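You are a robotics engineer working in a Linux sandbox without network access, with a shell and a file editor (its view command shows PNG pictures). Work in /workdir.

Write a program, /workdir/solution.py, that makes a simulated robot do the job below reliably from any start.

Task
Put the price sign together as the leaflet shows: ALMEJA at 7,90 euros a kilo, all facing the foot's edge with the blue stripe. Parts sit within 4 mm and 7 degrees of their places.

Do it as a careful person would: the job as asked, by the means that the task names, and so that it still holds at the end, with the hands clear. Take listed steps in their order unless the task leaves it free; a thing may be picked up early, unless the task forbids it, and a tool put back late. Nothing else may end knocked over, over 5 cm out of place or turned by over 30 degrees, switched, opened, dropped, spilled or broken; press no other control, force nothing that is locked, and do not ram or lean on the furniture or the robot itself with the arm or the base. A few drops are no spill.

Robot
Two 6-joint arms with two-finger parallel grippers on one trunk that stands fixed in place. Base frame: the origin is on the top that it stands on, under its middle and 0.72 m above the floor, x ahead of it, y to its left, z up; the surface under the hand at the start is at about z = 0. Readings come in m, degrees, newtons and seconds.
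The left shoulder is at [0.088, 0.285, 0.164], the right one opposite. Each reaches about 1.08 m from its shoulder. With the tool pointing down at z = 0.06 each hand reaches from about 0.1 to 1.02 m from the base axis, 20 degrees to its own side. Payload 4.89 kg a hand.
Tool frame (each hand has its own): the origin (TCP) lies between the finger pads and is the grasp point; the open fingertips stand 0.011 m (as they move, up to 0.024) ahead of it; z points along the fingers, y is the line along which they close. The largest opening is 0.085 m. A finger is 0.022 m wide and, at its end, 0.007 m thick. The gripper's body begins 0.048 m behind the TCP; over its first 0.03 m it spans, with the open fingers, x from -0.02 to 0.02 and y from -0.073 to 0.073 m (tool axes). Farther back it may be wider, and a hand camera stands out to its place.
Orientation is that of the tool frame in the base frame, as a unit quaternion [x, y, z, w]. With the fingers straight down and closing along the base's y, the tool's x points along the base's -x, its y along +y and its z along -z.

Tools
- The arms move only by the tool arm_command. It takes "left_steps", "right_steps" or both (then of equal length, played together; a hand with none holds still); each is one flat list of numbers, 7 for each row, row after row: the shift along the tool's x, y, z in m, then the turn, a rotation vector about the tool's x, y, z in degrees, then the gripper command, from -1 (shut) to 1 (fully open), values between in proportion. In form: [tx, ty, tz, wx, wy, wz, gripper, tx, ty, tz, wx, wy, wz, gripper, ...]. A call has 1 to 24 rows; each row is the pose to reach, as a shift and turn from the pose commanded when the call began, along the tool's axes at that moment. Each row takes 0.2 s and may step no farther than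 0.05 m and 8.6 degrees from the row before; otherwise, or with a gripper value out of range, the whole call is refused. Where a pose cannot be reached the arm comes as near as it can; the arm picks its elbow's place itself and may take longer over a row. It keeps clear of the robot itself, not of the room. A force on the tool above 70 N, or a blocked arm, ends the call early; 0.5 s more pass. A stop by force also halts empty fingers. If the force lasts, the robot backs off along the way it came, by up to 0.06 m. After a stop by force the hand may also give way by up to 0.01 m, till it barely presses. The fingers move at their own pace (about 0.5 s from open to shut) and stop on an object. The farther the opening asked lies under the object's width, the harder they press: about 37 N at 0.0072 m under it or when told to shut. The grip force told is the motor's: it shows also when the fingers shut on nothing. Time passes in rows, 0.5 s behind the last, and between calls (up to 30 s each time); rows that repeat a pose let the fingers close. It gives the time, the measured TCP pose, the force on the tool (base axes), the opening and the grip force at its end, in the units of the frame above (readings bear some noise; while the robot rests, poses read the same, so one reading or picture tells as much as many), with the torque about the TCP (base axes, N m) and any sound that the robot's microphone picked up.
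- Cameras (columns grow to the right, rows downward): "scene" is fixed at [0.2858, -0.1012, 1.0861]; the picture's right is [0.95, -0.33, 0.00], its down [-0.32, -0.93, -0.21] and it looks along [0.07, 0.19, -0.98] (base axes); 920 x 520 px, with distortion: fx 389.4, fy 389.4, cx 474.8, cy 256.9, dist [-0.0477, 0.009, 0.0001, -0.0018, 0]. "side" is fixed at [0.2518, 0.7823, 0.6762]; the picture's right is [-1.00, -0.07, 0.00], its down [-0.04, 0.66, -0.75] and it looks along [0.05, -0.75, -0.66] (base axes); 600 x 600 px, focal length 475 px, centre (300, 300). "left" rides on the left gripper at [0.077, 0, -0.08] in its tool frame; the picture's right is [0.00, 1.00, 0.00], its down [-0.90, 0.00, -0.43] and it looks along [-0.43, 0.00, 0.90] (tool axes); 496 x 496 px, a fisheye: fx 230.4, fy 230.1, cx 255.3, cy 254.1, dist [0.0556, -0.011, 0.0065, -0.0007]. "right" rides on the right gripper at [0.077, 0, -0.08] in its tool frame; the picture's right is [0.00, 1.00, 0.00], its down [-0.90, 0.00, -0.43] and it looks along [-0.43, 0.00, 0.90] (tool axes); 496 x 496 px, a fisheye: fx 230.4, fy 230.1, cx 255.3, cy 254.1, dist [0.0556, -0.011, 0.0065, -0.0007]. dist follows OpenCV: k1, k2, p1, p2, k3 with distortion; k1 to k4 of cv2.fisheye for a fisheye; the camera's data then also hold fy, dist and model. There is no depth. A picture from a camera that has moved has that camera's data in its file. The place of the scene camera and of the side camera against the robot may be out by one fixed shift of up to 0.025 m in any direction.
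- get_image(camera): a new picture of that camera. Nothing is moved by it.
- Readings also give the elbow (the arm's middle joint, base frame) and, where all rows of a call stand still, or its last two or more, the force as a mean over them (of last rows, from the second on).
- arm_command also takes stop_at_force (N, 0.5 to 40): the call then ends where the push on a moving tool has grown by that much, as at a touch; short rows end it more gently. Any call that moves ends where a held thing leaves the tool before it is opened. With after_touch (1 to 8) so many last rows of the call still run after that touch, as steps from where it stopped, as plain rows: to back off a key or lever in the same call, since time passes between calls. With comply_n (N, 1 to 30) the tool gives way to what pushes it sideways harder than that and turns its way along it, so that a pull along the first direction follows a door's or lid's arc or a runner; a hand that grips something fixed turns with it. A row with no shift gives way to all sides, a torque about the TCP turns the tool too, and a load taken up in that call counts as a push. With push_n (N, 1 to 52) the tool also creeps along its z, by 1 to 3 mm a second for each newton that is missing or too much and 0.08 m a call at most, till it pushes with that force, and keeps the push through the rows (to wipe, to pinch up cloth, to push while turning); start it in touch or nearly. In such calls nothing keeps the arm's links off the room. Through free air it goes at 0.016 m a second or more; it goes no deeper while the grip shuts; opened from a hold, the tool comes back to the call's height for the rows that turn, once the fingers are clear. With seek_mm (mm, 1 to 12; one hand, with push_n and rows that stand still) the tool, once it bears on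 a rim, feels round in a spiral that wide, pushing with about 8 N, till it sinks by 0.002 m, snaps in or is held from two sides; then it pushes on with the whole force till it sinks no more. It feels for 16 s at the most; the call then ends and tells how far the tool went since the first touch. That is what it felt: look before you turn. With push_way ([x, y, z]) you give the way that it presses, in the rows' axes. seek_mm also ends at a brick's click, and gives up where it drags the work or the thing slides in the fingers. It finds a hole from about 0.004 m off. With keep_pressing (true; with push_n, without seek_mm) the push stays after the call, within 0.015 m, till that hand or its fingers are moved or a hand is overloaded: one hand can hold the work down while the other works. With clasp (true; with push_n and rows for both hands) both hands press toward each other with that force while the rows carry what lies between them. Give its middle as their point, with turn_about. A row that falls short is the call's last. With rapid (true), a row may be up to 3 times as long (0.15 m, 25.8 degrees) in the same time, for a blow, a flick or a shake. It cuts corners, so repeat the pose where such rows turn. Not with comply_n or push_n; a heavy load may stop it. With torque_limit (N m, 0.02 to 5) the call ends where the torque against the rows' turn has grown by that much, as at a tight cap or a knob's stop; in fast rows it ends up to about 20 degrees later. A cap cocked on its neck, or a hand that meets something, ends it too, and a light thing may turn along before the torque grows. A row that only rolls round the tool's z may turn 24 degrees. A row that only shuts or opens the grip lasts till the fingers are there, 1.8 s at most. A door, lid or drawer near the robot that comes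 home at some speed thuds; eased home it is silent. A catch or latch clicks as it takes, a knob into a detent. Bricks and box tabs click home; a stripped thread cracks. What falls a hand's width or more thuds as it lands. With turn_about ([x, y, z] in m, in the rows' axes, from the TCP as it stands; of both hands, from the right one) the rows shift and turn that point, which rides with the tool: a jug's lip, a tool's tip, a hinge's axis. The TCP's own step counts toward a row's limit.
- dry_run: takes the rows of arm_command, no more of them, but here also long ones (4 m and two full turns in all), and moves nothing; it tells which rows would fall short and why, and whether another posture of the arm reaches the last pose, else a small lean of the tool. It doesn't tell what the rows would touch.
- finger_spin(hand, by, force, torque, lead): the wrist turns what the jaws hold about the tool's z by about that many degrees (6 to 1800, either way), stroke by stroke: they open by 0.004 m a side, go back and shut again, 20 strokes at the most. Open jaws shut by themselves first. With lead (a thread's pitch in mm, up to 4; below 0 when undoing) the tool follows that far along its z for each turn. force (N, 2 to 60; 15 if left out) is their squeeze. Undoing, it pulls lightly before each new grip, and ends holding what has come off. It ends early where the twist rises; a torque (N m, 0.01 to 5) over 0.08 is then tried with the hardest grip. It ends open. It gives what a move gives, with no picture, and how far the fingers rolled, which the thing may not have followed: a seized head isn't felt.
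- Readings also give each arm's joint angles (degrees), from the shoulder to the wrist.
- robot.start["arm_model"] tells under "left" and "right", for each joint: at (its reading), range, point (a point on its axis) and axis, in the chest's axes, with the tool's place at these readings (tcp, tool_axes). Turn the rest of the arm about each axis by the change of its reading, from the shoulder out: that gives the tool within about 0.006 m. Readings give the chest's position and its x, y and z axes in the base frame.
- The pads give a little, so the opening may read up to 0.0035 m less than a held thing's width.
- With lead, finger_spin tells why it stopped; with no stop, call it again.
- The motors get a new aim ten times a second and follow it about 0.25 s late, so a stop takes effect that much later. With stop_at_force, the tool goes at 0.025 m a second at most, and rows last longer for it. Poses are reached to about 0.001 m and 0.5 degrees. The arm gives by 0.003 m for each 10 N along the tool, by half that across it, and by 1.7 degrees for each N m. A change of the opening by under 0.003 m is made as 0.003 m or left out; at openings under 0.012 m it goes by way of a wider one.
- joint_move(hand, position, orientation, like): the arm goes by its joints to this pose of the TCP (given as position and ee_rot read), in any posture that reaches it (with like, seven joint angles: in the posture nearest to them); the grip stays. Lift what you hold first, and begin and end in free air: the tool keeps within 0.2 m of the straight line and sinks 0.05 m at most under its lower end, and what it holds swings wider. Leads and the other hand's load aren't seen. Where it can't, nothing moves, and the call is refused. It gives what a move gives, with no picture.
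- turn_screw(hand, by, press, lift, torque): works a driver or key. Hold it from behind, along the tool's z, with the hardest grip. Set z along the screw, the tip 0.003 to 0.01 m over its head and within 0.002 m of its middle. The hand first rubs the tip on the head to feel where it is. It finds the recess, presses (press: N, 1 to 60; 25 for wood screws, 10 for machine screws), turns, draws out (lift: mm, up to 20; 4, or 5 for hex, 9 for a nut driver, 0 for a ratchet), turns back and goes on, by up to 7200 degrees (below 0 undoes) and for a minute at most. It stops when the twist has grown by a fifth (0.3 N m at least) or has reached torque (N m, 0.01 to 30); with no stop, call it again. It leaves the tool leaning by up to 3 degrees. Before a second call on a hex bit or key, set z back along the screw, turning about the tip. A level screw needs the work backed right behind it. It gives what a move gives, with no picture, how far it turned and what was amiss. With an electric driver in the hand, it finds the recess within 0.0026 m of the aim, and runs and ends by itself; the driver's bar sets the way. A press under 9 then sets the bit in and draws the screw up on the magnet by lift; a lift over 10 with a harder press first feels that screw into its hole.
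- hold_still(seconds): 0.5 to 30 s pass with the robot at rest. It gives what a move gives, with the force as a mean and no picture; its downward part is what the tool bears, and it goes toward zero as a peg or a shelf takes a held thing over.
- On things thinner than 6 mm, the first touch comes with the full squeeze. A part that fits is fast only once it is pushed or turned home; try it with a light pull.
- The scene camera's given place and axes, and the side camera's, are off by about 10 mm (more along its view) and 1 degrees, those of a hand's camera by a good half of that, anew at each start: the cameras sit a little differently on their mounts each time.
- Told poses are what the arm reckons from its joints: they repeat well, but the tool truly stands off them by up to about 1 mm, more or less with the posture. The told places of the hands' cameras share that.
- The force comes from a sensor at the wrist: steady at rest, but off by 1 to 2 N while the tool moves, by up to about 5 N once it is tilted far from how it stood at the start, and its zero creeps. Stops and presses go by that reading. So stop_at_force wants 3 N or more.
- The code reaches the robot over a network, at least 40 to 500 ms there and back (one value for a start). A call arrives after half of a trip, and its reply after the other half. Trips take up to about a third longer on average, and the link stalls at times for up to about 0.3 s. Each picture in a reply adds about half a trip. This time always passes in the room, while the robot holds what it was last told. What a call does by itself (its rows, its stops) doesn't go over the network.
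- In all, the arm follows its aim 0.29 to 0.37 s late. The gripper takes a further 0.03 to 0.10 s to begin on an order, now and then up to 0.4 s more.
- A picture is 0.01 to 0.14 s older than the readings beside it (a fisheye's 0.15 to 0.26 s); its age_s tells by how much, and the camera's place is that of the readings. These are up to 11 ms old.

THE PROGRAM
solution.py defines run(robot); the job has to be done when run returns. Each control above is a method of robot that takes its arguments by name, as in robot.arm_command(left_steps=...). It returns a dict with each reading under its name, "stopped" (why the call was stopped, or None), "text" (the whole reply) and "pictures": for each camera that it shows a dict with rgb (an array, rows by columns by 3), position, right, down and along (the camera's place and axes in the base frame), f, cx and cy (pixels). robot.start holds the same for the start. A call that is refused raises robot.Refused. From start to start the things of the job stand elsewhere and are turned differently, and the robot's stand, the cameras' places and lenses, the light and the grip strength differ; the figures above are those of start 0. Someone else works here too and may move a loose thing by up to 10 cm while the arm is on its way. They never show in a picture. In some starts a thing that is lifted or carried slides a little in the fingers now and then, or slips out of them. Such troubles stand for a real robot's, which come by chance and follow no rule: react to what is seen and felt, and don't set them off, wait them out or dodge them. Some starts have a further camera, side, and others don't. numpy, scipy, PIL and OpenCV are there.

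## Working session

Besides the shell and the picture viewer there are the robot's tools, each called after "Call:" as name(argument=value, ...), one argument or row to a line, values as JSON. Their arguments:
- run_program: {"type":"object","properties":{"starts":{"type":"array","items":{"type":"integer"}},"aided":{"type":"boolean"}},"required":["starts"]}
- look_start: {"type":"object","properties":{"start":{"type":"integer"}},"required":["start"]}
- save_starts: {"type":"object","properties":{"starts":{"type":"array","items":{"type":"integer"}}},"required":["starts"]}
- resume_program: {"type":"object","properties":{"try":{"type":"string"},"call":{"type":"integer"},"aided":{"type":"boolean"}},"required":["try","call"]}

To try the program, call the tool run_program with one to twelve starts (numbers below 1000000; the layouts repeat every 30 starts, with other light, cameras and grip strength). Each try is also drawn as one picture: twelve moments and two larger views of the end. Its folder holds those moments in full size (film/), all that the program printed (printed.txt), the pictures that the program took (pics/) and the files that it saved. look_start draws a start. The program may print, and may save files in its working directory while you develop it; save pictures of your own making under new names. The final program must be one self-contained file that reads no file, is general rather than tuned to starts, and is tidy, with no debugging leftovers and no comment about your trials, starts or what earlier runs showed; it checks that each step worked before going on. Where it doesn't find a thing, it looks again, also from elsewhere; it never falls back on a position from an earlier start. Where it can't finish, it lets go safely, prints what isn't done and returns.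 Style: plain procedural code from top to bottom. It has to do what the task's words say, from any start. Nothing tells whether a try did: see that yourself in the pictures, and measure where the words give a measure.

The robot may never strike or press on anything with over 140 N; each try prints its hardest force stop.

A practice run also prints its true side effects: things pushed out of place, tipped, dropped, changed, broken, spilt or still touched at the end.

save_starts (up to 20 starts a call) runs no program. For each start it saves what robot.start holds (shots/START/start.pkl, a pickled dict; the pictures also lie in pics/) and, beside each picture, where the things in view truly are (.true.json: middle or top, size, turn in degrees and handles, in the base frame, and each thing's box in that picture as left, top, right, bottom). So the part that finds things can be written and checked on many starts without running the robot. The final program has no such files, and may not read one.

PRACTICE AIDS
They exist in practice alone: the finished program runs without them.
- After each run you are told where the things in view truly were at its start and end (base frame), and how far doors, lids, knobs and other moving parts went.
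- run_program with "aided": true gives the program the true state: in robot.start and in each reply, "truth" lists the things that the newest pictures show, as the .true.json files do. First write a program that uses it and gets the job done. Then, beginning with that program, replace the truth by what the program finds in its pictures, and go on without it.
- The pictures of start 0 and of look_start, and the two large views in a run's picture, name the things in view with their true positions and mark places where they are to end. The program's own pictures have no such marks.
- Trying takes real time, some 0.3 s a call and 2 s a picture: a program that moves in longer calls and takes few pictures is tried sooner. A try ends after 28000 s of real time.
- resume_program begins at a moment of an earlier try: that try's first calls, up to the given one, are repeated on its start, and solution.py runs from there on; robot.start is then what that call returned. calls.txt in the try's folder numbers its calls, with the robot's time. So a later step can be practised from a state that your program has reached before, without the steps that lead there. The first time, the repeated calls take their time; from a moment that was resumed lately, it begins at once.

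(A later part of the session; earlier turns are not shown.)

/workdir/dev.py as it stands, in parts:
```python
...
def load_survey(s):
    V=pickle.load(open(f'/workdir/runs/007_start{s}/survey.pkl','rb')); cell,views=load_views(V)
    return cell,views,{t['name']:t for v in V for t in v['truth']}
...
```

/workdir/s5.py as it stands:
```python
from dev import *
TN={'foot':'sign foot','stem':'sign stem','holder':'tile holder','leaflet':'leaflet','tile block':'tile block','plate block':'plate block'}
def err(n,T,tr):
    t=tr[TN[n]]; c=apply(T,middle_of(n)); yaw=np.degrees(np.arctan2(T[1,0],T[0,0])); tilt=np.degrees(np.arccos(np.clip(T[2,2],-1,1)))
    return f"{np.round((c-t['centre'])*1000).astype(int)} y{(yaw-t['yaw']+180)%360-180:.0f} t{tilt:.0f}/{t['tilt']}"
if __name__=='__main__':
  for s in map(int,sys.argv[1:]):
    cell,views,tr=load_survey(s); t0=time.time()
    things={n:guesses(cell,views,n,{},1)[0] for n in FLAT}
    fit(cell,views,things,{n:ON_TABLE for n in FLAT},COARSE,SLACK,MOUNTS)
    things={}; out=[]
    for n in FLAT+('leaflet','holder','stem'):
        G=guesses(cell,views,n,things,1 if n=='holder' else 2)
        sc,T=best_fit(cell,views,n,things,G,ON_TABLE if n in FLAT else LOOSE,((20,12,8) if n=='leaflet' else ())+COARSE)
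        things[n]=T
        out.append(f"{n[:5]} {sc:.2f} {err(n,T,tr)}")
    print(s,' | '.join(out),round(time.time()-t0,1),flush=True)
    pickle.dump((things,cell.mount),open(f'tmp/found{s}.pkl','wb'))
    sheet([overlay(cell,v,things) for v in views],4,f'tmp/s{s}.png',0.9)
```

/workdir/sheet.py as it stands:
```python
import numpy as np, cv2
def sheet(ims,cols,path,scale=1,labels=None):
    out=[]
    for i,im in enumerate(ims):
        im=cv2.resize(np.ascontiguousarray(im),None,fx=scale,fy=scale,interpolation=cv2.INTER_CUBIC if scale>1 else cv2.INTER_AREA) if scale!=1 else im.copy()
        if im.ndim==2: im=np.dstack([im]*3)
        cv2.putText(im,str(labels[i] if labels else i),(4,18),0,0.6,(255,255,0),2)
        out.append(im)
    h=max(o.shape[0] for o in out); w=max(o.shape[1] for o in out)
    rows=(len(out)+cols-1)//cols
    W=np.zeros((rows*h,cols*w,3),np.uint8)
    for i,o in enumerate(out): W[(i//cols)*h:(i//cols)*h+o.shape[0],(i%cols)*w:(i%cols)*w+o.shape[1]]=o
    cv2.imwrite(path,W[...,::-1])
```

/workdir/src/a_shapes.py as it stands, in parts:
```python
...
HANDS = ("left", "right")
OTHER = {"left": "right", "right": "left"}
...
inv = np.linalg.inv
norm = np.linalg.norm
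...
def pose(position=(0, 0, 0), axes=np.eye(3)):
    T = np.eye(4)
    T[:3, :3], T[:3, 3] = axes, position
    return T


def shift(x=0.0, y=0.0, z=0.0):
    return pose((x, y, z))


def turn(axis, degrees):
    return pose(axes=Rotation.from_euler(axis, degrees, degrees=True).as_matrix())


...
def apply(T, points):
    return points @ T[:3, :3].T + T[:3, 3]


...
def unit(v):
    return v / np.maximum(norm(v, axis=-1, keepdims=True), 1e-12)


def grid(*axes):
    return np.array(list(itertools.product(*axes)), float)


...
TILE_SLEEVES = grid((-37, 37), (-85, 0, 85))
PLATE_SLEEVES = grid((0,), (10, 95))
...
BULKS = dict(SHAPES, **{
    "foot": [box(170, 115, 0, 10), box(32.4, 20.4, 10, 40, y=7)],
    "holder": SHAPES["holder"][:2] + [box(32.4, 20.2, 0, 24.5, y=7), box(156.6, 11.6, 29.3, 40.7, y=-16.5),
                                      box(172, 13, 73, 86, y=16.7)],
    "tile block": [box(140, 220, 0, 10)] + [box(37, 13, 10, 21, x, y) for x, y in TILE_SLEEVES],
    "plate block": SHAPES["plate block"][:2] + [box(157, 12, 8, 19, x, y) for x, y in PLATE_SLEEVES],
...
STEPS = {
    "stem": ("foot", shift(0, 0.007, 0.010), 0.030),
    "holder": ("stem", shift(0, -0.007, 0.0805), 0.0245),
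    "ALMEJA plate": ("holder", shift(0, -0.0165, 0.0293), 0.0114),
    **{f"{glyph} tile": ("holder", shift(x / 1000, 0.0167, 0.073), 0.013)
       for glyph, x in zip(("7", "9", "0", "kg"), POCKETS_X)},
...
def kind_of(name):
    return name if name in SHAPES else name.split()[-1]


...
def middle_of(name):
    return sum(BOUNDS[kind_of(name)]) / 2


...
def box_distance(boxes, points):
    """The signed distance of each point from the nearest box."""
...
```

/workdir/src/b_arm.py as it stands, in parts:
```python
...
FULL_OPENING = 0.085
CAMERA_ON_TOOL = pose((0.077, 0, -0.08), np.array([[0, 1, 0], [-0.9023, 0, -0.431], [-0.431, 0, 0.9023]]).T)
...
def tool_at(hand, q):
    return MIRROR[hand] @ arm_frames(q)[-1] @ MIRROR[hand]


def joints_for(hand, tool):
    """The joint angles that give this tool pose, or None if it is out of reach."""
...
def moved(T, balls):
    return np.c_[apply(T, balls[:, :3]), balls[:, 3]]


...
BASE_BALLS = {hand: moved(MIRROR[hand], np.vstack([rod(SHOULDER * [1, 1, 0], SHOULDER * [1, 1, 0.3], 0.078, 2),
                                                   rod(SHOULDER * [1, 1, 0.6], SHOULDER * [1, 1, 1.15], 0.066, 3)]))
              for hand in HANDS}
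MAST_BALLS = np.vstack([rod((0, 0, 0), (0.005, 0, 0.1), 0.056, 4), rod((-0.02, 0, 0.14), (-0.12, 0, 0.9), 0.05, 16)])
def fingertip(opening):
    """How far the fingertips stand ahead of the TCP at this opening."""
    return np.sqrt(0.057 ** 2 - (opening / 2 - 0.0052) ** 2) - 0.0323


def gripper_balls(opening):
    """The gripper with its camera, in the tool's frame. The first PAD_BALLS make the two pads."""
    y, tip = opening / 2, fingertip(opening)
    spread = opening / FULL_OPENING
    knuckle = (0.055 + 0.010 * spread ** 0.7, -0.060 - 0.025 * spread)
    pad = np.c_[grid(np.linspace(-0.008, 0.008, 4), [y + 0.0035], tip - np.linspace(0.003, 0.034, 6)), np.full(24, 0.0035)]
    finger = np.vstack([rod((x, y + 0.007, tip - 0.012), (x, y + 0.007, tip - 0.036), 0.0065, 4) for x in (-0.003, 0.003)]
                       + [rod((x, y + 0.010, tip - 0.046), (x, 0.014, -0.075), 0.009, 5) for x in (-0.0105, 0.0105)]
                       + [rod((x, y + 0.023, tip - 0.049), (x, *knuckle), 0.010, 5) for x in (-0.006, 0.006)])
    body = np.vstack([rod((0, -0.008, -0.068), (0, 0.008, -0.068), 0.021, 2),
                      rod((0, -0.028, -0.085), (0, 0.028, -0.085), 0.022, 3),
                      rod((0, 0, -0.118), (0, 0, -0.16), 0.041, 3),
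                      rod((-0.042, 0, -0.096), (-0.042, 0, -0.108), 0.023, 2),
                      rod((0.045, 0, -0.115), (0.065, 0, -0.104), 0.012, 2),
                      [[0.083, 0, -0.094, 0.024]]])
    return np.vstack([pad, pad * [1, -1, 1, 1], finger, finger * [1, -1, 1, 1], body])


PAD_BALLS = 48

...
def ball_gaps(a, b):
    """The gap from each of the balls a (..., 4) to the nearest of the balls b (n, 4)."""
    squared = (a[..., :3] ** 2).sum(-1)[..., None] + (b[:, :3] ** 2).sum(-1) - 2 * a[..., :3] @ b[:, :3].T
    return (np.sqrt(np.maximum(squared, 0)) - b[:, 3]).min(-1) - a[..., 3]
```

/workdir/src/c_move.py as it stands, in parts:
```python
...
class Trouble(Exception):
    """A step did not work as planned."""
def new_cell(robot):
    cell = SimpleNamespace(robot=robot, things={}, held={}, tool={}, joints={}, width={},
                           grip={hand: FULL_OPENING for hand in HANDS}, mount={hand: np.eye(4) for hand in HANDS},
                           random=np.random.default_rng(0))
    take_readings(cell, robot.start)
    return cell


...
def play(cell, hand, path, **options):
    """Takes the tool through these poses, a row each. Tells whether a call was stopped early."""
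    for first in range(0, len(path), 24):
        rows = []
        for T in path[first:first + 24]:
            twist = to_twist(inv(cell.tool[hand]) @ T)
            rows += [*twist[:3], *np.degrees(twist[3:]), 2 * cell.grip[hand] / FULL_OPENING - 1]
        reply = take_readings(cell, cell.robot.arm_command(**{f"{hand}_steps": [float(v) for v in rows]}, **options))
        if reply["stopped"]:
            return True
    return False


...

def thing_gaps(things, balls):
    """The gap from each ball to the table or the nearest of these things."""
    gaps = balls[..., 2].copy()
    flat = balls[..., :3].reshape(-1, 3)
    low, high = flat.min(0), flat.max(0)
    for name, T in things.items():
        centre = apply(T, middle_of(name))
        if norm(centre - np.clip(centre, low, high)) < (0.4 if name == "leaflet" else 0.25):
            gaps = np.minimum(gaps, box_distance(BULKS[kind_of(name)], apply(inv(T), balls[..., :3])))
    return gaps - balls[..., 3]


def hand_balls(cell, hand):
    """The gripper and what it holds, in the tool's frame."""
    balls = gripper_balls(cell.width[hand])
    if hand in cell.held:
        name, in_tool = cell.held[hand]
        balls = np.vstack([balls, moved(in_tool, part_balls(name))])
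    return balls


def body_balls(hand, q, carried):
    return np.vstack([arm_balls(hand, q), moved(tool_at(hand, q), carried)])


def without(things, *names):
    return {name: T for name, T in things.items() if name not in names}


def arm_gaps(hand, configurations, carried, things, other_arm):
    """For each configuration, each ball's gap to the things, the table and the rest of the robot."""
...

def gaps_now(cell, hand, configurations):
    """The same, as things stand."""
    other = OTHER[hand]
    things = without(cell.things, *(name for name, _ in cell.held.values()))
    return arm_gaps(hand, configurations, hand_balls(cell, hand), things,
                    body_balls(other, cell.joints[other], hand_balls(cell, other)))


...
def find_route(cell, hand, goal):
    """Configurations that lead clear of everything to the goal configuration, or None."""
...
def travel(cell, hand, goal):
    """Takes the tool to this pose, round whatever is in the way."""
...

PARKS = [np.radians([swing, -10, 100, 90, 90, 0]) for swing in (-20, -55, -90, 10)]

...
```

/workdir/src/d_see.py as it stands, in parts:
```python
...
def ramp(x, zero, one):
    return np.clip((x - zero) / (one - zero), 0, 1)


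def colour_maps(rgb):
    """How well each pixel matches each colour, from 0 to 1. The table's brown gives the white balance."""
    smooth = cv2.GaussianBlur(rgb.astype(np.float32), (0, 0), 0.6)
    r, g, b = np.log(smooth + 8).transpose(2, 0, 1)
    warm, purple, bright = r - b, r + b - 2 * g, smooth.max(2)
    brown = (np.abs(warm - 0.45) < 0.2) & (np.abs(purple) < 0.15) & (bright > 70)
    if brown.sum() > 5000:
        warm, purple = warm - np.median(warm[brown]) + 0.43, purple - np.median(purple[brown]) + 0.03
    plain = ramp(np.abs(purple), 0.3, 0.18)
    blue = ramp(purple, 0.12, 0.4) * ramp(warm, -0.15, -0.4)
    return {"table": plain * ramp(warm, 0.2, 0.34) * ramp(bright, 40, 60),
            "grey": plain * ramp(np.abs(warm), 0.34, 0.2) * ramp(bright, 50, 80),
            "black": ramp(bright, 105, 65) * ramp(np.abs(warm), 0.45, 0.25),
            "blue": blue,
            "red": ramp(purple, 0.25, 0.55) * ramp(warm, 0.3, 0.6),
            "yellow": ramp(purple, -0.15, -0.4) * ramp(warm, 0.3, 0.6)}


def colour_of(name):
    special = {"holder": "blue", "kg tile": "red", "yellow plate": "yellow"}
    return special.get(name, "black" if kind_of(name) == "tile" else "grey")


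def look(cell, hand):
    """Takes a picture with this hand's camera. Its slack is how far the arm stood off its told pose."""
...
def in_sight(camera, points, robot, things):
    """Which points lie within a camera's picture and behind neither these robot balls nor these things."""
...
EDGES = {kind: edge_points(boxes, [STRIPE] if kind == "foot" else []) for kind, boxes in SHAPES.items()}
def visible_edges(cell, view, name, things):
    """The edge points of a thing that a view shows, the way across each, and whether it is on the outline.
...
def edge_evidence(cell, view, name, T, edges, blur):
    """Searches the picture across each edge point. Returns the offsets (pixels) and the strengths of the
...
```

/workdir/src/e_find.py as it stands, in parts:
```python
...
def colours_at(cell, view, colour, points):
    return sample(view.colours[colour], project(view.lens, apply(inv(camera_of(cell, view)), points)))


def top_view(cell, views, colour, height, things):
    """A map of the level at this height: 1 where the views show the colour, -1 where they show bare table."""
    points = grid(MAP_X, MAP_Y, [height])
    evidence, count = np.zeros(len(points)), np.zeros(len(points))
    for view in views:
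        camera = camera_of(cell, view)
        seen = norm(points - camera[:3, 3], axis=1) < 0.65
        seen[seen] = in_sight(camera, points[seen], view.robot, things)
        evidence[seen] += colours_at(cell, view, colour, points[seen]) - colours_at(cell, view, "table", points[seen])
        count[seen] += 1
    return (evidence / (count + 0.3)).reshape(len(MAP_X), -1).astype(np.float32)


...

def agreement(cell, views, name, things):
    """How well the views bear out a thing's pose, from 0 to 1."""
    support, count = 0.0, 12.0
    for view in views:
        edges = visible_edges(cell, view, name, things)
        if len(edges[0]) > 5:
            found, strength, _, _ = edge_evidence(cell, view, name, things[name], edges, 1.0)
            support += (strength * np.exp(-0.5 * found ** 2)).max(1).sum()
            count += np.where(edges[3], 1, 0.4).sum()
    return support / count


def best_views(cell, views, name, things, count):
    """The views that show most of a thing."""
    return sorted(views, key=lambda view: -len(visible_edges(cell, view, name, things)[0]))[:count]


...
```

View /workdir/tmp/s.png

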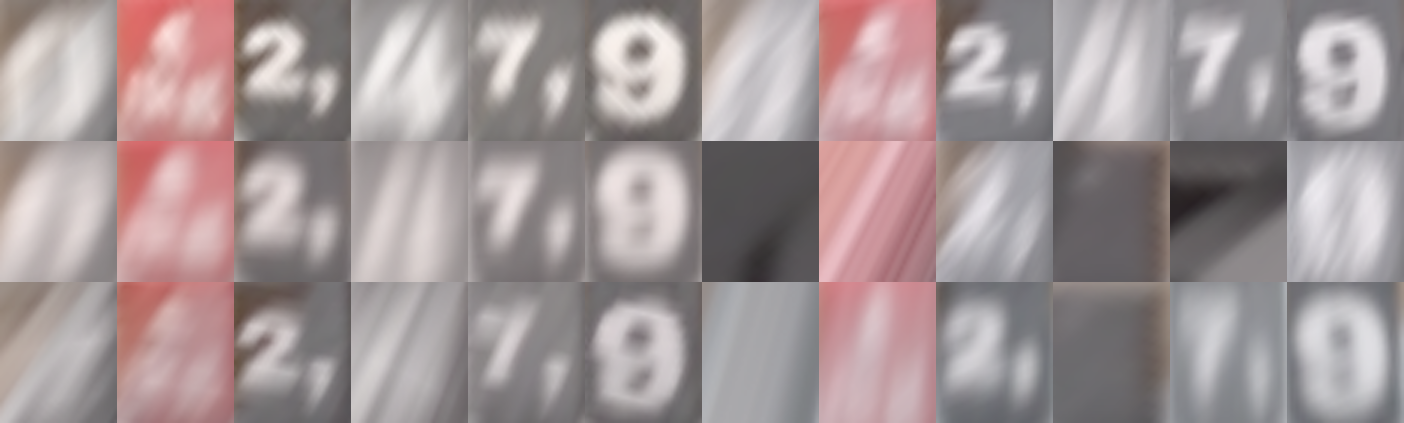

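```bash
cd /workdir
python - <<'E'
p='/workdir/src/c_move.py'; s=open(p).read()
i=s.index("PARKS = [")
s=s[:i]+'''PARKS = [np.radians([swing, -10, 100, 90, 90, 0]) for swing in (-20, -55, -90)]


def make_room(cell, hand, goals):
    """Parks the other arm if it is in the way of this hand at one of these poses."""
    other, carried = OTHER[hand], hand_balls(cell, hand)
    configurations = [q for q in (joints_for(hand, T) for T in goals) if q is not None]
    needed = np.vstack([body_balls(hand, q, carried) for q in configurations + [cell.joints[hand]]])
    for q in [cell.joints[other]] + PARKS:
        if ball_gaps(needed, body_balls(other, q, hand_balls(cell, other))).min() > 0.03:
            return travel(cell, other, tool_at(other, q))
    park(cell, other)


def park(cell, hand):
    travel(cell, hand, tool_at(hand, PARKS[0]))


def go_to(cell, hand, goal, then=()):
    """Travels to a pose, with the other arm out of the way there and at the poses that are to follow."""
    make_room(cell, hand, [goal, *then])
    q = joints_for(hand, goal)
    if q is not None and find_route(cell, hand, q) is None:
        park(cell, OTHER[hand])
    travel(cell, hand, goal)
'''
open(p,'w').write(s)
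E
cat > src/f_view.py <<'E'


# ---------------------------------------------------------------- looking round

# Tool poses whose camera has the origin in the upper middle of its picture, clear of the fingers.
VIEWPOINTS = np.array([turn("z", azimuth) @ turn("x", -90 - elevation) @ shift(z=-distance) @ turn("z", roll)
                       @ turn("x", -aim) @ inv(CAMERA_ON_TOOL)
                       for azimuth, elevation, distance, roll, aim
                       in grid(range(0, 360, 20), (20, 35, 50, 65, 80), (0.16, 0.2, 0.25, 0.31), (0, -45, 45, -90, 90, 180), (0, 22))])
VIEWPOINTS = VIEWPOINTS[VIEWPOINTS[:, 2, 2] < -0.35]


def look_at(cell, hand, names, target, sides, nearest=0.0):
    """Finds a free place from which the hand sees these things round the target, as nearly as
    possible from one of the given sides. Goes there and takes a picture."""
    tools = shift(*target) @ VIEWPOINTS
    eyes = (tools @ CAMERA_ON_TOOL)[:, :3, 3] - target
    costs = (np.arccos(np.clip(unit(eyes) @ unit(np.array(sides)).T, -1, 1)).min(1)
             + 5 * np.abs(norm(eyes, axis=1) - nearest) + 0.4 * (1 + tools[:, 2, 2]))
    reachable = [(cost + 0.15 * np.abs(q - cell.joints[hand]).max(), T, q)
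                 for cost, T in zip(costs, tools) if (q := joints_for(hand, T)) is not None]
    points = np.vstack([apply(cell.things[name], EDGES[kind_of(name)][:, :3]) for name in names] or [target])
    points = points[np.argsort(norm(points - target, axis=1))[:900:6]]
    other = body_balls(OTHER[hand], cell.joints[OTHER[hand]], gripper_balls(cell.width[OTHER[hand]]))
    choices = []
    for cost, T, q in sorted(reachable, key=lambda choice: choice[0])[:1500]:
        if len(choices) < 30 and gaps_now(cell, hand, [q]).min() > 0.02:
            robot = np.vstack([other, body_balls(hand, q, gripper_balls(cell.width[hand])), MAST_BALLS])
            choices.append((cost - 2.5 * in_sight(T @ CAMERA_ON_TOOL, points, robot, cell.things).mean(), T, q))
    for _, T, q in sorted(choices, key=lambda choice: choice[0])[:6]:
        if find_route(cell, hand, q) is not None:
            travel(cell, hand, T)
            return look(cell, hand)
    raise Trouble(f"the {hand} hand finds no place to look from")


def from_side(T, *direction):
    """A direction that is given in a thing's frame."""
    return T[:3, :3] @ unit(np.array(direction, float))


def centre_of(cell, name):
    return apply(cell.things[name], middle_of(name))
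E
cat > src/g_plan.py <<'E'


# ---------------------------------------------------------------- planning grips

# Where a part may be pinched (mm): the axis along which the fingers close, its width there, and places on it.
PINCHES = {
    "stem": [(0, 24, grid([0], [0], (20, 35, 52, 70, 85))), (1, 12, grid([0], [0], (20, 35, 52, 70, 85)))],
    "holder": [(1, 13, grid((-68, -22, 22, 68), [16.7], [70])), (2, 16.2, grid((-60, -30, 0, 30, 60), [-16.5], [32.6])),
               (2, 61.5, grid((-68, -32, 32, 68), [16.7], [55.25])), (0, 32.4, grid([0], [7], [12]))],
    "plate": [(1, 6, grid((-70, -35, 0, 35, 70), [0], [36])), (2, 46, grid((-45, 0, 45), [0], [23]))],
    "tile": [(1, 6, grid([0], [0], (10, 54))), (0, 41, grid([0], [0], (22, 38, 54))), (0, 30, grid([0], [0], [1]))],
}
PLAY = 0.012            # how much wider than the part the fingers open
STAND_OFF = 0.045       # how far from the grip the hand starts its approach


def grips_on(kind):
    """All sound grips on a part: the tool's pose in the part's frame, the width, and a cost for a weak hold."""
    grips = []
    for axis, width, places in PINCHES[kind]:
        shut, wide = gripper_balls(width / 1000), gripper_balls(width / 1000 + PLAY)
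        touching = shut[:PAD_BALLS, :3] - np.sign(shut[:PAD_BALLS, 1:2]) * [0, 0.005, 0]
        across = pose(axes=np.roll(np.eye(3), axis - 1, axis=0))
        for place, angle, flip, beyond in itertools.product(places / 1000, range(0, 360, 15), (0, 180), (0.001, 0.004, 0.009)):
            G = pose(place) @ across @ turn("y", angle) @ turn("z", flip) @ shift(z=beyond - fingertip(width / 1000))
            held = box_distance(BULKS[kind], apply(G, touching)) < 0.001
            contact = held.reshape(2, -1).sum(1).min()
            approach = np.array([moved(G @ shift(z=-back), wide) for back in (0, 0.015, 0.03)])
            if contact >= 2 and (box_distance(BULKS[kind], approach[..., :3]) - approach[..., 3]).min() > 0.001:
                lever = norm(apply(G, touching[held]).mean(0) - middle_of(kind))
                grips.append(SimpleNamespace(pose=G, width=width / 1000, cost=(1.5 + 60 * lever) / contact))
    return grips


GRIPS = {kind: grips_on(kind) for kind in PINCHES}


def lean_cost(tool):
    return np.arccos(np.clip(-tool[2, 2], -1, 1)) ** 2


def usable_grips(name, T, things, rise):
    """The grips that each hand can take on a part at this pose, lift it with, and leave again.
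    Maps the hand and the grip's index to a cost."""
    usable = {}
    for index, grip in enumerate(GRIPS[kind_of(name)]):
        tool = T @ grip.pose
        if tool[2, 2] > 0.15:
            continue
        wide = gripper_balls(grip.width + PLAY)
        way = [tool @ shift(z=-back) for back in (0, 0.012, 0.026, STAND_OFF)] + [shift(z=up) @ tool for up in (0.02, rise)]
        gaps = thing_gaps(things, np.array([moved(step, wide) for step in way]))
        room = min(gaps[:, :PAD_BALLS].min(), gaps[:, PAD_BALLS:].min() - 0.001, gaps[:, -BODY_BALLS:].min() - 0.006)
        for hand in HANDS if room > 0.0015 else ():
            configurations = [joints_for(hand, step) for step in (way[0], way[3], way[5])]
            if all(q is not None for q in configurations):
                arm_room = arm_gaps(hand, configurations, wide, things, BASE_BALLS[OTHER[hand]], own_hand=True)
                if arm_room > 0.012:
                    usable[hand, index] = grip.cost + 0.4 * lean_cost(tool) + 0.001 / room + 0.008 / arm_room
    return usable
E
echo ok
```

```text
ok
```

```bash
cd /workdir && python - <<'E'
p='/workdir/src/c_move.py'; s=open(p).read()
i=s.index("def thing_gaps"); j=s.index("def hand_balls")
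s=s[:i]+'''def thing_gaps(things, balls):
    """The gap from each ball to the table or the nearest of these things. Wide gaps count as 5 cm."""
    gaps = np.minimum(balls[..., 2] - balls[..., 3], 0.05)
    for name, T in things.items():
        boxes, points = BULKS[kind_of(name)], apply(inv(T), balls[..., :3])
        near = box_distance([(np.min(boxes, axis=(0, 1)), np.max(boxes, axis=(0, 1)))], points) - balls[..., 3] < gaps
        if near.any():
            gaps[near] = np.minimum(gaps[near], box_distance(boxes, points[near]) - balls[near][:, 3])
    return gaps


'''+s[j:]
s=s.replace('''def gaps_now(cell, hand, configurations):
    """The same, as things stand."""
    other = OTHER[hand]
    things = without(cell.things, *(name for name, _ in cell.held.values()))
    return arm_gaps(hand, configurations, hand_balls(cell, hand), things,
''','''def resting(cell):
    """The things that no hand holds."""
    return without(cell.things, *(name for name, _ in cell.held.values()))


def gaps_now(cell, hand, configurations):
    """Each ball's gap in these configurations, as things stand."""
    other = OTHER[hand]
    return arm_gaps(hand, configurations, hand_balls(cell, hand), resting(cell),
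''')
s=s.replace('''    cell = SimpleNamespace(robot=robot, things={}, held={}, tool={}, joints={}, width={},
                           grip={hand: FULL_OPENING for hand in HANDS}, mount={hand: np.eye(4) for hand in HANDS},
                           random=np.random.default_rng(0))''','''    cell = SimpleNamespace(robot=robot, things={}, seated=set(), held={}, held_width={}, tool={}, joints={}, width={},
                           grip={hand: FULL_OPENING for hand in HANDS}, mount={hand: np.eye(4) for hand in HANDS},
                           failures=0, random=np.random.default_rng(0))''')
s=s.replace('''        if reply["stopped"]:
            return True
''','''        for holder, (name, _) in list(cell.held.items()):
            if cell.width[holder] < cell.held_width[holder] - 0.004:
                del cell.held[holder], cell.things[name]
                raise Trouble(f"the {name} slipped out of the {holder} hand")
        if reply["stopped"]:
            return True
''')
open(p,'w').write(s)

p='/workdir/src/b_arm.py'; s=open(p).read()
s=s.replace('''The first PAD_BALLS make the two pads."""''','''The pads come first and the body last."""''').replace("PAD_BALLS = 48","PAD_BALLS, BODY_BALLS = 48, 13")
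open(p,'w').write(s)

p='/workdir/src/d_see.py'; s=open(p).read()
s=s.replace('"black": ramp(bright, 105, 65) * ramp(np.abs(warm), 0.45, 0.25)','"black": ramp(bright, 130, 85) * ramp(np.abs(warm), 0.4, 0.22)')
open(p,'w').write(s)

p='/workdir/src/e_find.py'; s=open(p).read()
s=s.replace('''    evidence, count = np.zeros(len(points)), np.zeros(len(points))
''','''    free = thing_gaps(things, np.c_[points, np.zeros(len(points))]) > 0
    evidence, count = np.zeros(len(points)), np.zeros(len(points))
''').replace("seen = norm(points - camera[:3, 3], axis=1) < 0.65","seen = free & (norm(points - camera[:3, 3], axis=1) < 0.65)")
i=s.index("def agreement"); j=s.index("def best_views")
s=s[:i]+'''def agreement(cell, views, name, things):
    """How well the views bear out a thing's pose, from 0 to 1: by its edges, and by the colour within its outline."""
    support, count, colours = 0.0, 12.0, [[0.0]]
    for view in views:
        points, _, across, outline = edges = visible_edges(cell, view, name, things)
        if len(points) > 5:
            found, strength, _, _ = edge_evidence(cell, view, name, things[name], edges, 1.0)
            support += (strength * np.exp(-0.5 * found ** 2)).max(1).sum()
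            count += np.where(outline, 1, 0.4).sum()
            colours.append(colours_at(cell, view, colour_of(name), apply(things[name], points - 0.0025 * across))[outline])
    return support / count * ramp(np.concatenate(colours).mean(), 0.1, 0.6)


'''+s[j:]
open(p,'w').write(s)

p='/workdir/src/f_view.py'; s=open(p).read()
s=s.replace('''def look_at(cell, hand, names, target, sides, nearest=0.0):
    """Finds a free place from which the hand sees these things round the target, as nearly as
    possible from one of the given sides. Goes there and takes a picture."""''','''def look_at(cell, hand, name, target, sides, distance=0.16, other_way=()):
    """Takes a picture of a thing round the target point, from a free place as near as can be to one of these
    sides and this distance. The hand stays clear of the other one, also at the poses of other_way."""''')
s=s.replace("- nearest)","- distance)")
s=s.replace('''    points = np.vstack([apply(cell.things[name], EDGES[kind_of(name)][:, :3]) for name in names] or [target])
    points = points[np.argsort(norm(points - target, axis=1))[:900:6]]
    other = body_balls(OTHER[hand], cell.joints[OTHER[hand]], gripper_balls(cell.width[OTHER[hand]]))
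    choices = []
    for cost, T, q in sorted(reachable, key=lambda choice: choice[0])[:1500]:
        if len(choices) < 30 and gaps_now(cell, hand, [q]).min() > 0.02:
            robot = np.vstack([other, body_balls(hand, q, gripper_balls(cell.width[hand])), MAST_BALLS])
            choices.append((cost - 2.5 * in_sight(T @ CAMERA_ON_TOOL, points, robot, cell.things).mean(), T, q))
''','''    points = apply(cell.things[name], EDGES[kind_of(name)][:, :3])
    points = points[np.argsort(norm(points - target, axis=1))[:len(points) // 2:3]]
    other = OTHER[hand]
    configurations = [cell.joints[other]] + [q for T in other_way if (q := joints_for(other, T)) is not None]
    other_arm = np.vstack([body_balls(other, q, hand_balls(cell, other)) for q in configurations])
    choices = []
    for cost, T, q in sorted(reachable, key=lambda choice: choice[0]):
        if len(choices) < 40 and arm_gaps(hand, [q], hand_balls(cell, hand), resting(cell), other_arm).min() > 0.022:
            robot = np.vstack([other_arm, body_balls(hand, q, hand_balls(cell, hand)), MAST_BALLS])
            choices.append((cost - 2.5 * in_sight(T @ CAMERA_ON_TOOL, points, robot, resting(cell)).mean(), T, q))
''')
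open(p,'w').write(s)
E
cat > src/g_plan.py <<'E'


# ---------------------------------------------------------------- planning grips

# Where a part may be pinched (mm): the axis along which the fingers close, its width there, and places on it.
PINCHES = {
    "stem": [(0, 24, grid([0], [0], (20, 52.5, 85))), (1, 12, grid([0], [0], (20, 52.5, 85)))],
    "holder": [(1, 13, grid((-68, -22, 0, 22, 68), [16.7], [70])), (2, 16.2, grid((-60, -30, 0, 30, 60), [-16.5], [32.6])),
               (2, 61.5, grid((-68, -32, 32, 68), [16.7], [55.25])), (0, 32.4, grid([0], [7], [12]))],
    "plate": [(1, 6, grid((-70, -35, 0, 35, 70), [0], [36])), (2, 46, grid((-45, 0, 45), [0], [23]))],
    "tile": [(1, 6, grid([0], [0], (10, 54))), (0, 41, grid([0], [0], (22, 38, 54)))],
}
PLAY = 0.012            # how much wider than the part the fingers open
STAND_OFF = 0.045       # how far from its grip the hand starts the approach
RISE = 0.07             # how far a part is lifted straight up, and lowered straight down


def grips_on(kind):
    """All sound grips on a part: the tool's pose in the part's frame, the width, and a cost for a weak hold."""
    grips = []
    for axis, width, places in PINCHES[kind]:
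        pads, wide = gripper_balls(width / 1000)[:PAD_BALLS, :3], gripper_balls(width / 1000 + PLAY)
        touching = pads - np.sign(pads) * [0, 0.005, 0]
        approach = np.array([moved(shift(z=-back), wide) for back in (0, 0.015, 0.03)])
        across = pose(axes=np.roll(np.eye(3), axis - 1, axis=0))
        for place, angle, flip, beyond in itertools.product(places / 1000, range(0, 360, 15), (0, 180), (0.0015, 0.004, 0.01)):
            G = pose(place) @ across @ turn("y", angle) @ turn("z", flip) @ shift(z=beyond - fingertip(width / 1000))
            held = box_distance(BULKS[kind], apply(G, touching)) < 0.001
            contact = held.reshape(2, -1).sum(1).min()
            if contact >= 3 and (box_distance(BULKS[kind], apply(G, approach[..., :3])) - approach[..., 3]).min() > 0.001:
                lever = norm(apply(G, touching[held]).mean(0) - middle_of(kind))
                grips.append(SimpleNamespace(pose=G, width=width / 1000, cost=(1.5 + 80 * lever) / contact))
    return grips


GRIPS = {kind: grips_on(kind) for kind in PINCHES}


def lean_cost(tool):
    return 0.4 * np.arccos(np.clip(-tool[2, 2], -1, 1)) ** 2


def usable_grips(grips, T, things, wanted):
    """Of the wanted pairs of a hand and an index into grips, those that are free for a part at this pose:
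    to come, to go and to lift it. Maps each such pair to a cost."""
    usable, trunk = {}, np.vstack([MAST_BALLS, *BASE_BALLS.values()])
    for index, grip in enumerate(grips):
        tool = T @ grip.pose
        way = [tool @ shift(z=-back) for back in (0, 0.012, 0.026, STAND_OFF)] + [shift(z=up) @ tool for up in (0.025, RISE)]
        reach = {hand: [joints_for(hand, way[k]) for k in (0, 3, 5)]
                 for hand in HANDS if (hand, index) in wanted and tool[2, 2] < 0.1}
        reach = {hand: joints for hand, joints in reach.items() if all(q is not None for q in joints)}
        if reach:
            wide = gripper_balls(grip.width + PLAY)
            balls = np.array([moved(step, wide) for step in way])
            gaps = np.minimum(thing_gaps(things, balls), ball_gaps(balls, trunk) - 0.015)
            room = min(gaps[:, :PAD_BALLS].min(), gaps[:, PAD_BALLS:].min() - 0.0005)
            for hand, joints in reach.items() if room > 0.0012 else ():
                arm_room = arm_gaps(hand, joints, wide[-BODY_BALLS:], things, trunk[:1]).min()
                if arm_room > 0.008:
                    usable[hand, index] = grip.cost + lean_cost(tool) + 0.0008 / room + 0.008 / arm_room
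    return usable


def hands_clear(first, second):
    """Whether two hands with these grips on one part can each come and go."""
    for still, moving in ((first, second), (second, first)):
        way = np.array([moved(moving.pose @ shift(z=-back), gripper_balls(moving.width + PLAY)) for back in (0, 0.02, STAND_OFF)])
        if ball_gaps(way, moved(still.pose, gripper_balls(still.width))).min() < 0.008:
            return False
    return True


def meeting_pose(grips, things):
    """A pose in the air at which both hands can hold a part with these grips, or None."""
    left, right = (grips[hand].pose for hand in HANDS)
    across = unit(apply(left, np.array([0, 0, -0.2])) - apply(right, np.array([0, 0, -0.2])))
    level = pose(axes=Rotation.align_vectors([[0, 1, 0]], [across])[0].as_matrix()) @ pose(-(left + right)[:3, 3] / 2)
    poses = [shift(x, 0, z) @ turn("z", yaw) @ turn("x", bank) @ turn("y", roll) @ level
             for x, z, yaw, bank, roll in grid((0.3, 0.38), (0.3, 0.36), (0, -30, 30), (0, -25, 25), range(0, 360, 30))]
    for T in sorted(poses, key=lambda T: lean_cost(T @ left) + lean_cost(T @ right))[:200]:
        joints = {hand: [joints_for(hand, T @ grips[hand].pose @ shift(z=-back)) for back in (0, STAND_OFF)] for hand in HANDS}
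        if all(q is not None for hand in HANDS for q in joints[hand]):
            bodies = {hand: gripper_balls(grips[hand].width)[-BODY_BALLS:] for hand in HANDS}
            if all(arm_gaps(hand, joints[hand], bodies[hand], things,
                            body_balls(OTHER[hand], joints[OTHER[hand]][0], bodies[OTHER[hand]])).min() > 0.025 for hand in HANDS):
                return T
    return None


def plan_carry(cell, name, goals, handover=True):
    """How to get a part to one of these poses: the hand and the grip to take it with, which goal, and
    if that grip does not suit the goal, the other hand's grip and where the hands meet."""
    things, grips = without(resting(cell), name), list(GRIPS[kind_of(name)])
    holders = [hand for hand, (held, _) in cell.held.items() if held == name]
    if holders:
        grips.append(SimpleNamespace(pose=inv(cell.held[holders[0]][1]), width=cell.held_width[holders[0]], cost=0))
        starts = {(holders[0], len(grips) - 1): 0}
    else:
        starts = usable_grips(grips, cell.things[name], things, set(itertools.product(HANDS, range(len(grips)))))
    starts = {key: cost + 0.3 * cell.failures * cell.random.random() for key, cost in starts.items()}

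    direct = [(starts[key] + cost, key, goal) for goal, T in enumerate(goals)
              for key, cost in usable_grips(grips, T, things, starts).items()]
    best, plan = np.inf, None
    if direct:
        best, (hand, index), goal = min(direct)
        plan = SimpleNamespace(hand=hand, grip=grips[index], goal=goal, second_grip=None)
    if starts and handover and best > min(starts.values()) + HANDOVER_COST:
        everything = set(itertools.product(HANDS, range(len(GRIPS[kind_of(name)]))))
        ends = [(key, cost, goal) for goal, T in enumerate(goals) for key, cost in usable_grips(grips, T, things, everything).items()]
        pairs = sorted((cost + end_cost + HANDOVER_COST, key, end_key, goal) for key, cost in starts.items()
                       for end_key, end_cost, goal in ends if key[0] != end_key[0])
        clear = (pair for pair in pairs if pair[0] < best and hands_clear(grips[pair[1][1]], grips[pair[2][1]]))
        for _, (hand, index), (taker, second), goal in itertools.islice(clear, 40):
            meeting = meeting_pose({hand: grips[index], taker: grips[second]}, things)
            if meeting is not None:
                return SimpleNamespace(hand=hand, grip=grips[index], goal=goal, second_grip=grips[second], meeting=meeting)
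    return plan


HANDOVER_COST = 1.5
E
cat > s8.py <<'E'
t0=__import__('time').time()
from s5 import *
print({k:len(v) for k,v in GRIPS.items()},time.time()-t0)
TURNS=[shift(z=0.0525)@turn('x',a)@turn('z',b)@shift(z=-0.0525) for a in(0,180) for b in (0,180)]
def desc(g,T):
    t=T@g.pose; return f"w{g.width*1000:.0f} at{np.round(apply(g.pose,np.array([0,0,fingertip(g.width)]))*1000).astype(int)} lean{np.degrees(np.arccos(-t[2,2])):.0f} c{g.cost:.2f}"
for s in map(int,sys.argv[1:]):
    cell,views,tr=load_survey(s); things,cell.mount=pickle.load(open(f'tmp/found{s}.pkl','rb')); cell.things=things
    B=things['tile block']
    if B[0,1]<0: B=B@turn('z',180)
    for g,(x,y) in zip(('0','kg','2','4','7','9'),TILE_SLEEVES): things[g+' tile']=B@shift(x/1000,y/1000,0.011)
    for g,(x,y) in zip(('yellow','ALMEJA'),PLATE_SLEEVES): things[g+' plate']=things['plate block']@shift(x/1000,y/1000,0.009)
    print('start',s)
    for n,(par,place,depth) in STEPS.items():
        t0=time.time(); goal=things[par]@place; goals=[goal@x for x in TURNS] if n=='stem' else [goal]
        p=plan_carry(cell,n,goals)
        if p is None: print('  ',n,'NONE',round(time.time()-t0,1))
        else: print('  ',n,p.hand,desc(p.grip,things[n]),'->',desc(p.second_grip or p.grip,goals[p.goal]) if p.second_grip else desc(p.grip,goals[p.goal]).split()[-2],round(time.time()-t0,1),flush=True)
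        things[n]=goal
E
export OMP_NUM_THREADS=1; python s8.py 0 2 > tmp/a.txt & python s8.py 3 19 > tmp/b.txt; wait; cat tmp/a.txt tmp/b.txt
```

```text
{'stem': 792, 'holder': 931, 'plate': 834, 'tile': 720} 2.1415162086486816
start 0
   stem left w24 at[ 0 -2 20] lean7 c1.03 -> w12 at[ 0  0 42] lean0 c0.09 7.0
   holder left w13 at[-68  17  68] lean61 c0.65 -> lean0 1.4
   ALMEJA plate left w6 at[ 0  0 26] lean0 c0.21 -> lean0 2.5
   7 tile left w6 at[ 0  0 44] lean0 c0.21 -> lean0 1.7
   9 tile left w6 at[ 0  0 44] lean0 c0.21 -> lean0 1.3
   0 tile right w6 at[ 0  0 44] lean0 c0.21 -> lean0 1.3
   kg tile left w6 at[ 0  0 44] lean0 c0.21 -> lean0 1.2
start 2
   stem left w24 at[ 0 -1 52] lean28 c0.30 -> lean60 5.9
   holder left w16 at[ 3 -7 33] lean17 c0.34 -> w13 at[ 0 17 60] lean0 c0.26 4.3
   ALMEJA plate right w6 at[ 0  0 26] lean0 c0.21 -> lean0 2.0
   7 tile left w6 at[ 0  0 44] lean0 c0.21 -> lean0 1.7
   9 tile left w6 at[ 0  0 44] lean0 c0.21 -> lean0 1.5
   0 tile left w6 at[ 0  0 44] lean0 c0.21 -> lean0 1.4
   kg tile left w6 at[ 0  0 44] lean0 c0.21 -> lean0 1.5
{'stem': 792, 'holder': 931, 'plate': 834, 'tile': 720} 2.1297991275787354
start 3
   stem left w24 at[ 0 -2 20] lean13 c1.03 -> w12 at[ 0  0 42] lean0 c0.09 7.1
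   holder left w32 at[ 0  4 15] lean10 c0.43 -> w13 at[ 0 17 60] lean0 c0.26 3.6
   ALMEJA plate right w6 at[ 0  0 26] lean0 c0.21 -> lean0 2.3
   7 tile left w6 at[ 0  0 44] lean0 c0.21 -> lean0 1.4
   9 tile left w6 at[ 0  0 44] lean0 c0.21 -> lean0 1.3
   0 tile left w6 at[ 0  0 44] lean0 c0.21 -> lean0 1.2
   kg tile left w6 at[ 0  0 44] lean0 c0.21 -> lean0 1.3
start 19
   stem left w24 at[ 0 -2 52] lean4 c0.40 -> w12 at[ 0  0 30] lean0 c0.23 6.7
   holder left w16 at[-3 -7 33] lean11 c0.34 -> w13 at[ 0 17 60] lean0 c0.26 4.1
   ALMEJA plate left w6 at[ 0  0 26] lean0 c0.21 -> lean0 2.1
   7 tile left w6 at[ 0  0 44] lean0 c0.21 -> lean0 1.4
   9 tile left w6 at[ 0  0 44] lean0 c0.21 -> lean0 1.3
   0 tile left w6 at[ 0  0 44] lean0 c0.21 -> lean0 1.1
   kg tile left w6 at[ 0  0 44] lean0 c0.21 -> lean0 1.2
```

```bash
cd /workdir && python - <<'E'
p='/workdir/src/g_plan.py'; s=open(p).read()
s=s.replace('''    "stem": [(0, 24, grid([0], [0], (20, 52.5, 85))), (1, 12, grid([0], [0], (20, 52.5, 85)))],''','''    "stem": [(0, 24, grid([0], (-3.5, 0, 3.5), (20, 52.5, 85))), (1, 12, grid([0], [0], (20, 52.5, 85)))],''')
s=s.replace('''        pads, wide = gripper_balls(width / 1000)[:PAD_BALLS, :3], gripper_balls(width / 1000 + PLAY)
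        touching = pads - np.sign(pads) * [0, 0.005, 0]
        approach = np.array([moved(shift(z=-back), wide) for back in (0, 0.015, 0.03)])
''','''        pads = grid(np.arange(-10, 11, 2), (1.5 - width / 2, width / 2 - 1.5), np.arange(-35, 0, 2)) / 1000
        pads[:, 2] += fingertip(width / 1000)
        approach = np.array([moved(shift(z=-back), gripper_balls(width / 1000 + PLAY)) for back in (0, 0.015, 0.03)])
''').replace('''            held = box_distance(BULKS[kind], apply(G, touching)) < 0.001
            contact = held.reshape(2, -1).sum(1).min()
            if contact >= 3 and (box''','''            touching = box_distance(BULKS[kind], apply(G, pads)) < 0.0001
            area = 4 * min(touching[pads[:, 1] < 0].sum(), touching[pads[:, 1] > 0].sum())
            if area >= 60 and (box''').replace("touching[held]","pads[touching]").replace("cost=(1.5 + 80 * lever) / contact","cost=(50 + 2500 * lever) / area")
s=s.replace("\n\nHANDOVER_COST = 1.5\n","").replace("RISE = 0.07 ","HANDOVER_COST = 2.0\nRISE = 0.07 ")
open(p,'w').write(s)
E
sed -i 's/for n,(par,place,depth) in STEPS.items():/for n,(par,place,depth) in list(STEPS.items())[:2]:/' s8.py
export OMP_NUM_THREADS=1; python s8.py 0 2 1 4 8 > tmp/a.txt & python s8.py 3 19 20 25 > tmp/b.txt; wait; cat tmp/a.txt tmp/b.txt
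```

```text
{'stem': 1584, 'holder': 931, 'plate': 834, 'tile': 720} 1.8102881908416748
start 0
   stem left w24 at[ 0 -1 52] lean7 c0.43 -> w12 at[ 0  0 30] lean0 c0.22 11.9
   holder right w13 at[-68  17  66] lean61 c0.55 -> lean0 1.1
start 2
   stem left w24 at[ 0 -1 52] lean28 c0.33 -> lean60 2.1
   holder left w16 at[ 3 -7 33] lean17 c0.36 -> w13 at[ 0 17 60] lean0 c0.24 4.0
start 1
   stem NONE 1.2
   holder left w13 at[ 0 17 60] lean0 c0.24 -> lean0 2.1
start 4
   stem left w24 at[ 0  0 54] lean30 c0.38 -> lean60 1.8
   holder left w13 at[ 0 17 60] lean1 c0.24 -> lean0 2.2
start 8
   stem right w24 at[ 0 -2 20] lean8 c0.75 -> w12 at[ 0  0 42] lean0 c0.09 10.3
   holder right w16 at[ -2 -13  33] lean34 c0.44 -> lean90 1.6
{'stem': 1584, 'holder': 931, 'plate': 834, 'tile': 720} 1.8577625751495361
start 3
   stem left w24 at[ 0  2 53] lean18 c0.67 -> lean75 1.4
   holder left w32 at[ 0  4 15] lean10 c0.44 -> w13 at[ 0 17 60] lean0 c0.24 2.9
start 19
   stem left w24 at[ 0  2 52] lean15 c0.67 -> lean75 1.6
   holder left w16 at[-3 -7 33] lean11 c0.36 -> w13 at[ 0 17 60] lean0 c0.24 4.0
start 20
   stem left w24 at[ 0  2 85] lean14 c1.50 -> w12 at[ 0  0 62] lean0 c0.09 11.8
   holder right w16 at[-3 -7 33] lean15 c0.36 -> w13 at[ 0 17 60] lean0 c0.24 3.4
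start 25
   stem NONE 1.2
   holder right w16 at[ 0 -6 33] lean2 c0.38 -> w13 at[ 0 17 60] lean0 c0.24 3.1
```

```bash
cd /workdir && python - <<'E'
p='/workdir/src/g_plan.py'; s=open(p).read()
i=s.index("# Where a part may"); j=s.index("PLAY =")
s=s[:i]+'''# Where a part may be pinched (mm): the axis along which the fingers close, its width there, and places for the fingertips.
PINCHES = {
    "stem": [(0, 24, grid([0], (-4, -1.5, 1.5, 4), (52.5,))), (0, 24, grid([0], (-3, 3), (18, 32, 73, 87))),
             (1, 12, grid([0], [0], (20, 42, 63, 85)))],
    "holder": [(1, 13, grid((-68, -22, 0, 22, 68), [16.7], (60, 70))), (2, 16.2, grid((-60, -30, 0, 30, 60), (-13, -7), [32.6])),
               (2, 61.5, grid((-68, -32, 32, 68), [13], [55.25])), (0, 32.4, grid([0], (2, 8), [12]))],
    "plate": [(1, 6, grid((-65, -35, 0, 35, 65), [0], (25, 33))), (2, 46, grid((-45, 0, 45), (-1.2, 1.2), [23]))],
    "tile": [(1, 6, grid([0], [0], (18, 44, 52))), (0, 41, grid([0], (-1.2, 1.2), (22, 38, 54)))],
}
'''+s[j:]
s=s.replace("for place, angle, flip, beyond in itertools.product(places / 1000, range(0, 360, 15), (0, 180), (0.0015, 0.004, 0.01)):","for place, angle, flip in itertools.product(places / 1000, range(0, 360, 15), (0, 180)):").replace("shift(z=beyond - fingertip","shift(z=-fingertip")
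open(p,'w').write(s)
E
export OMP_NUM_THREADS=1; python s8.py 0 2 4 8 > tmp/a.txt & python s8.py 3 19 20 > tmp/b.txt; wait; cat tmp/a.txt tmp/b.txt
```

```text
{'stem': 704, 'holder': 530, 'plate': 536, 'tile': 368} 1.47212553024292
start 0
   stem left w24 at[ 0  4 53] lean31 c1.01 -> lean60 5.5
   holder right w13 at[-68  17  70] lean61 c0.70 -> lean0 0.7
start 2
   stem right w24 at[ 0 -2 53] lean28 c0.32 -> lean60 1.3
   holder left w16 at[ 0 -7 33] lean17 c0.37 -> w13 at[ 0 17 60] lean0 c0.24 2.3
start 4
   stem left w24 at[ 0  2 52] lean30 c0.55 -> lean60 1.0
   holder left w13 at[ 0 17 60] lean1 c0.24 -> lean0 1.3
start 8
   stem left w24 at[ 0  3 32] lean8 c1.17 -> w12 at[ 0  0 63] lean0 c0.15 4.9
   holder right w16 at[-30  -7  33] lean34 c0.43 -> lean90 1.0
{'stem': 704, 'holder': 530, 'plate': 536, 'tile': 368} 1.5037269592285156
start 3
   stem left w24 at[ 0  2 52] lean18 c0.59 -> lean75 0.9
   holder left w32 at[ 0  2 12] lean10 c0.45 -> w13 at[ 0 17 60] lean0 c0.24 1.6
start 19
   stem left w24 at[ 0  2 52] lean15 c0.59 -> lean75 1.0
   holder left w16 at[ 0 -7 33] lean6 c0.38 -> w13 at[ 0 17 60] lean0 c0.24 2.4
start 20
   stem left w24 at[ 0  3 73] lean14 c1.17 -> w12 at[ 0  0 42] lean0 c0.15 5.5
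   holder right w16 at[ 0 -7 33] lean15 c0.37 -> w13 at[ 0 17 60] lean0 c0.24 2.1
```

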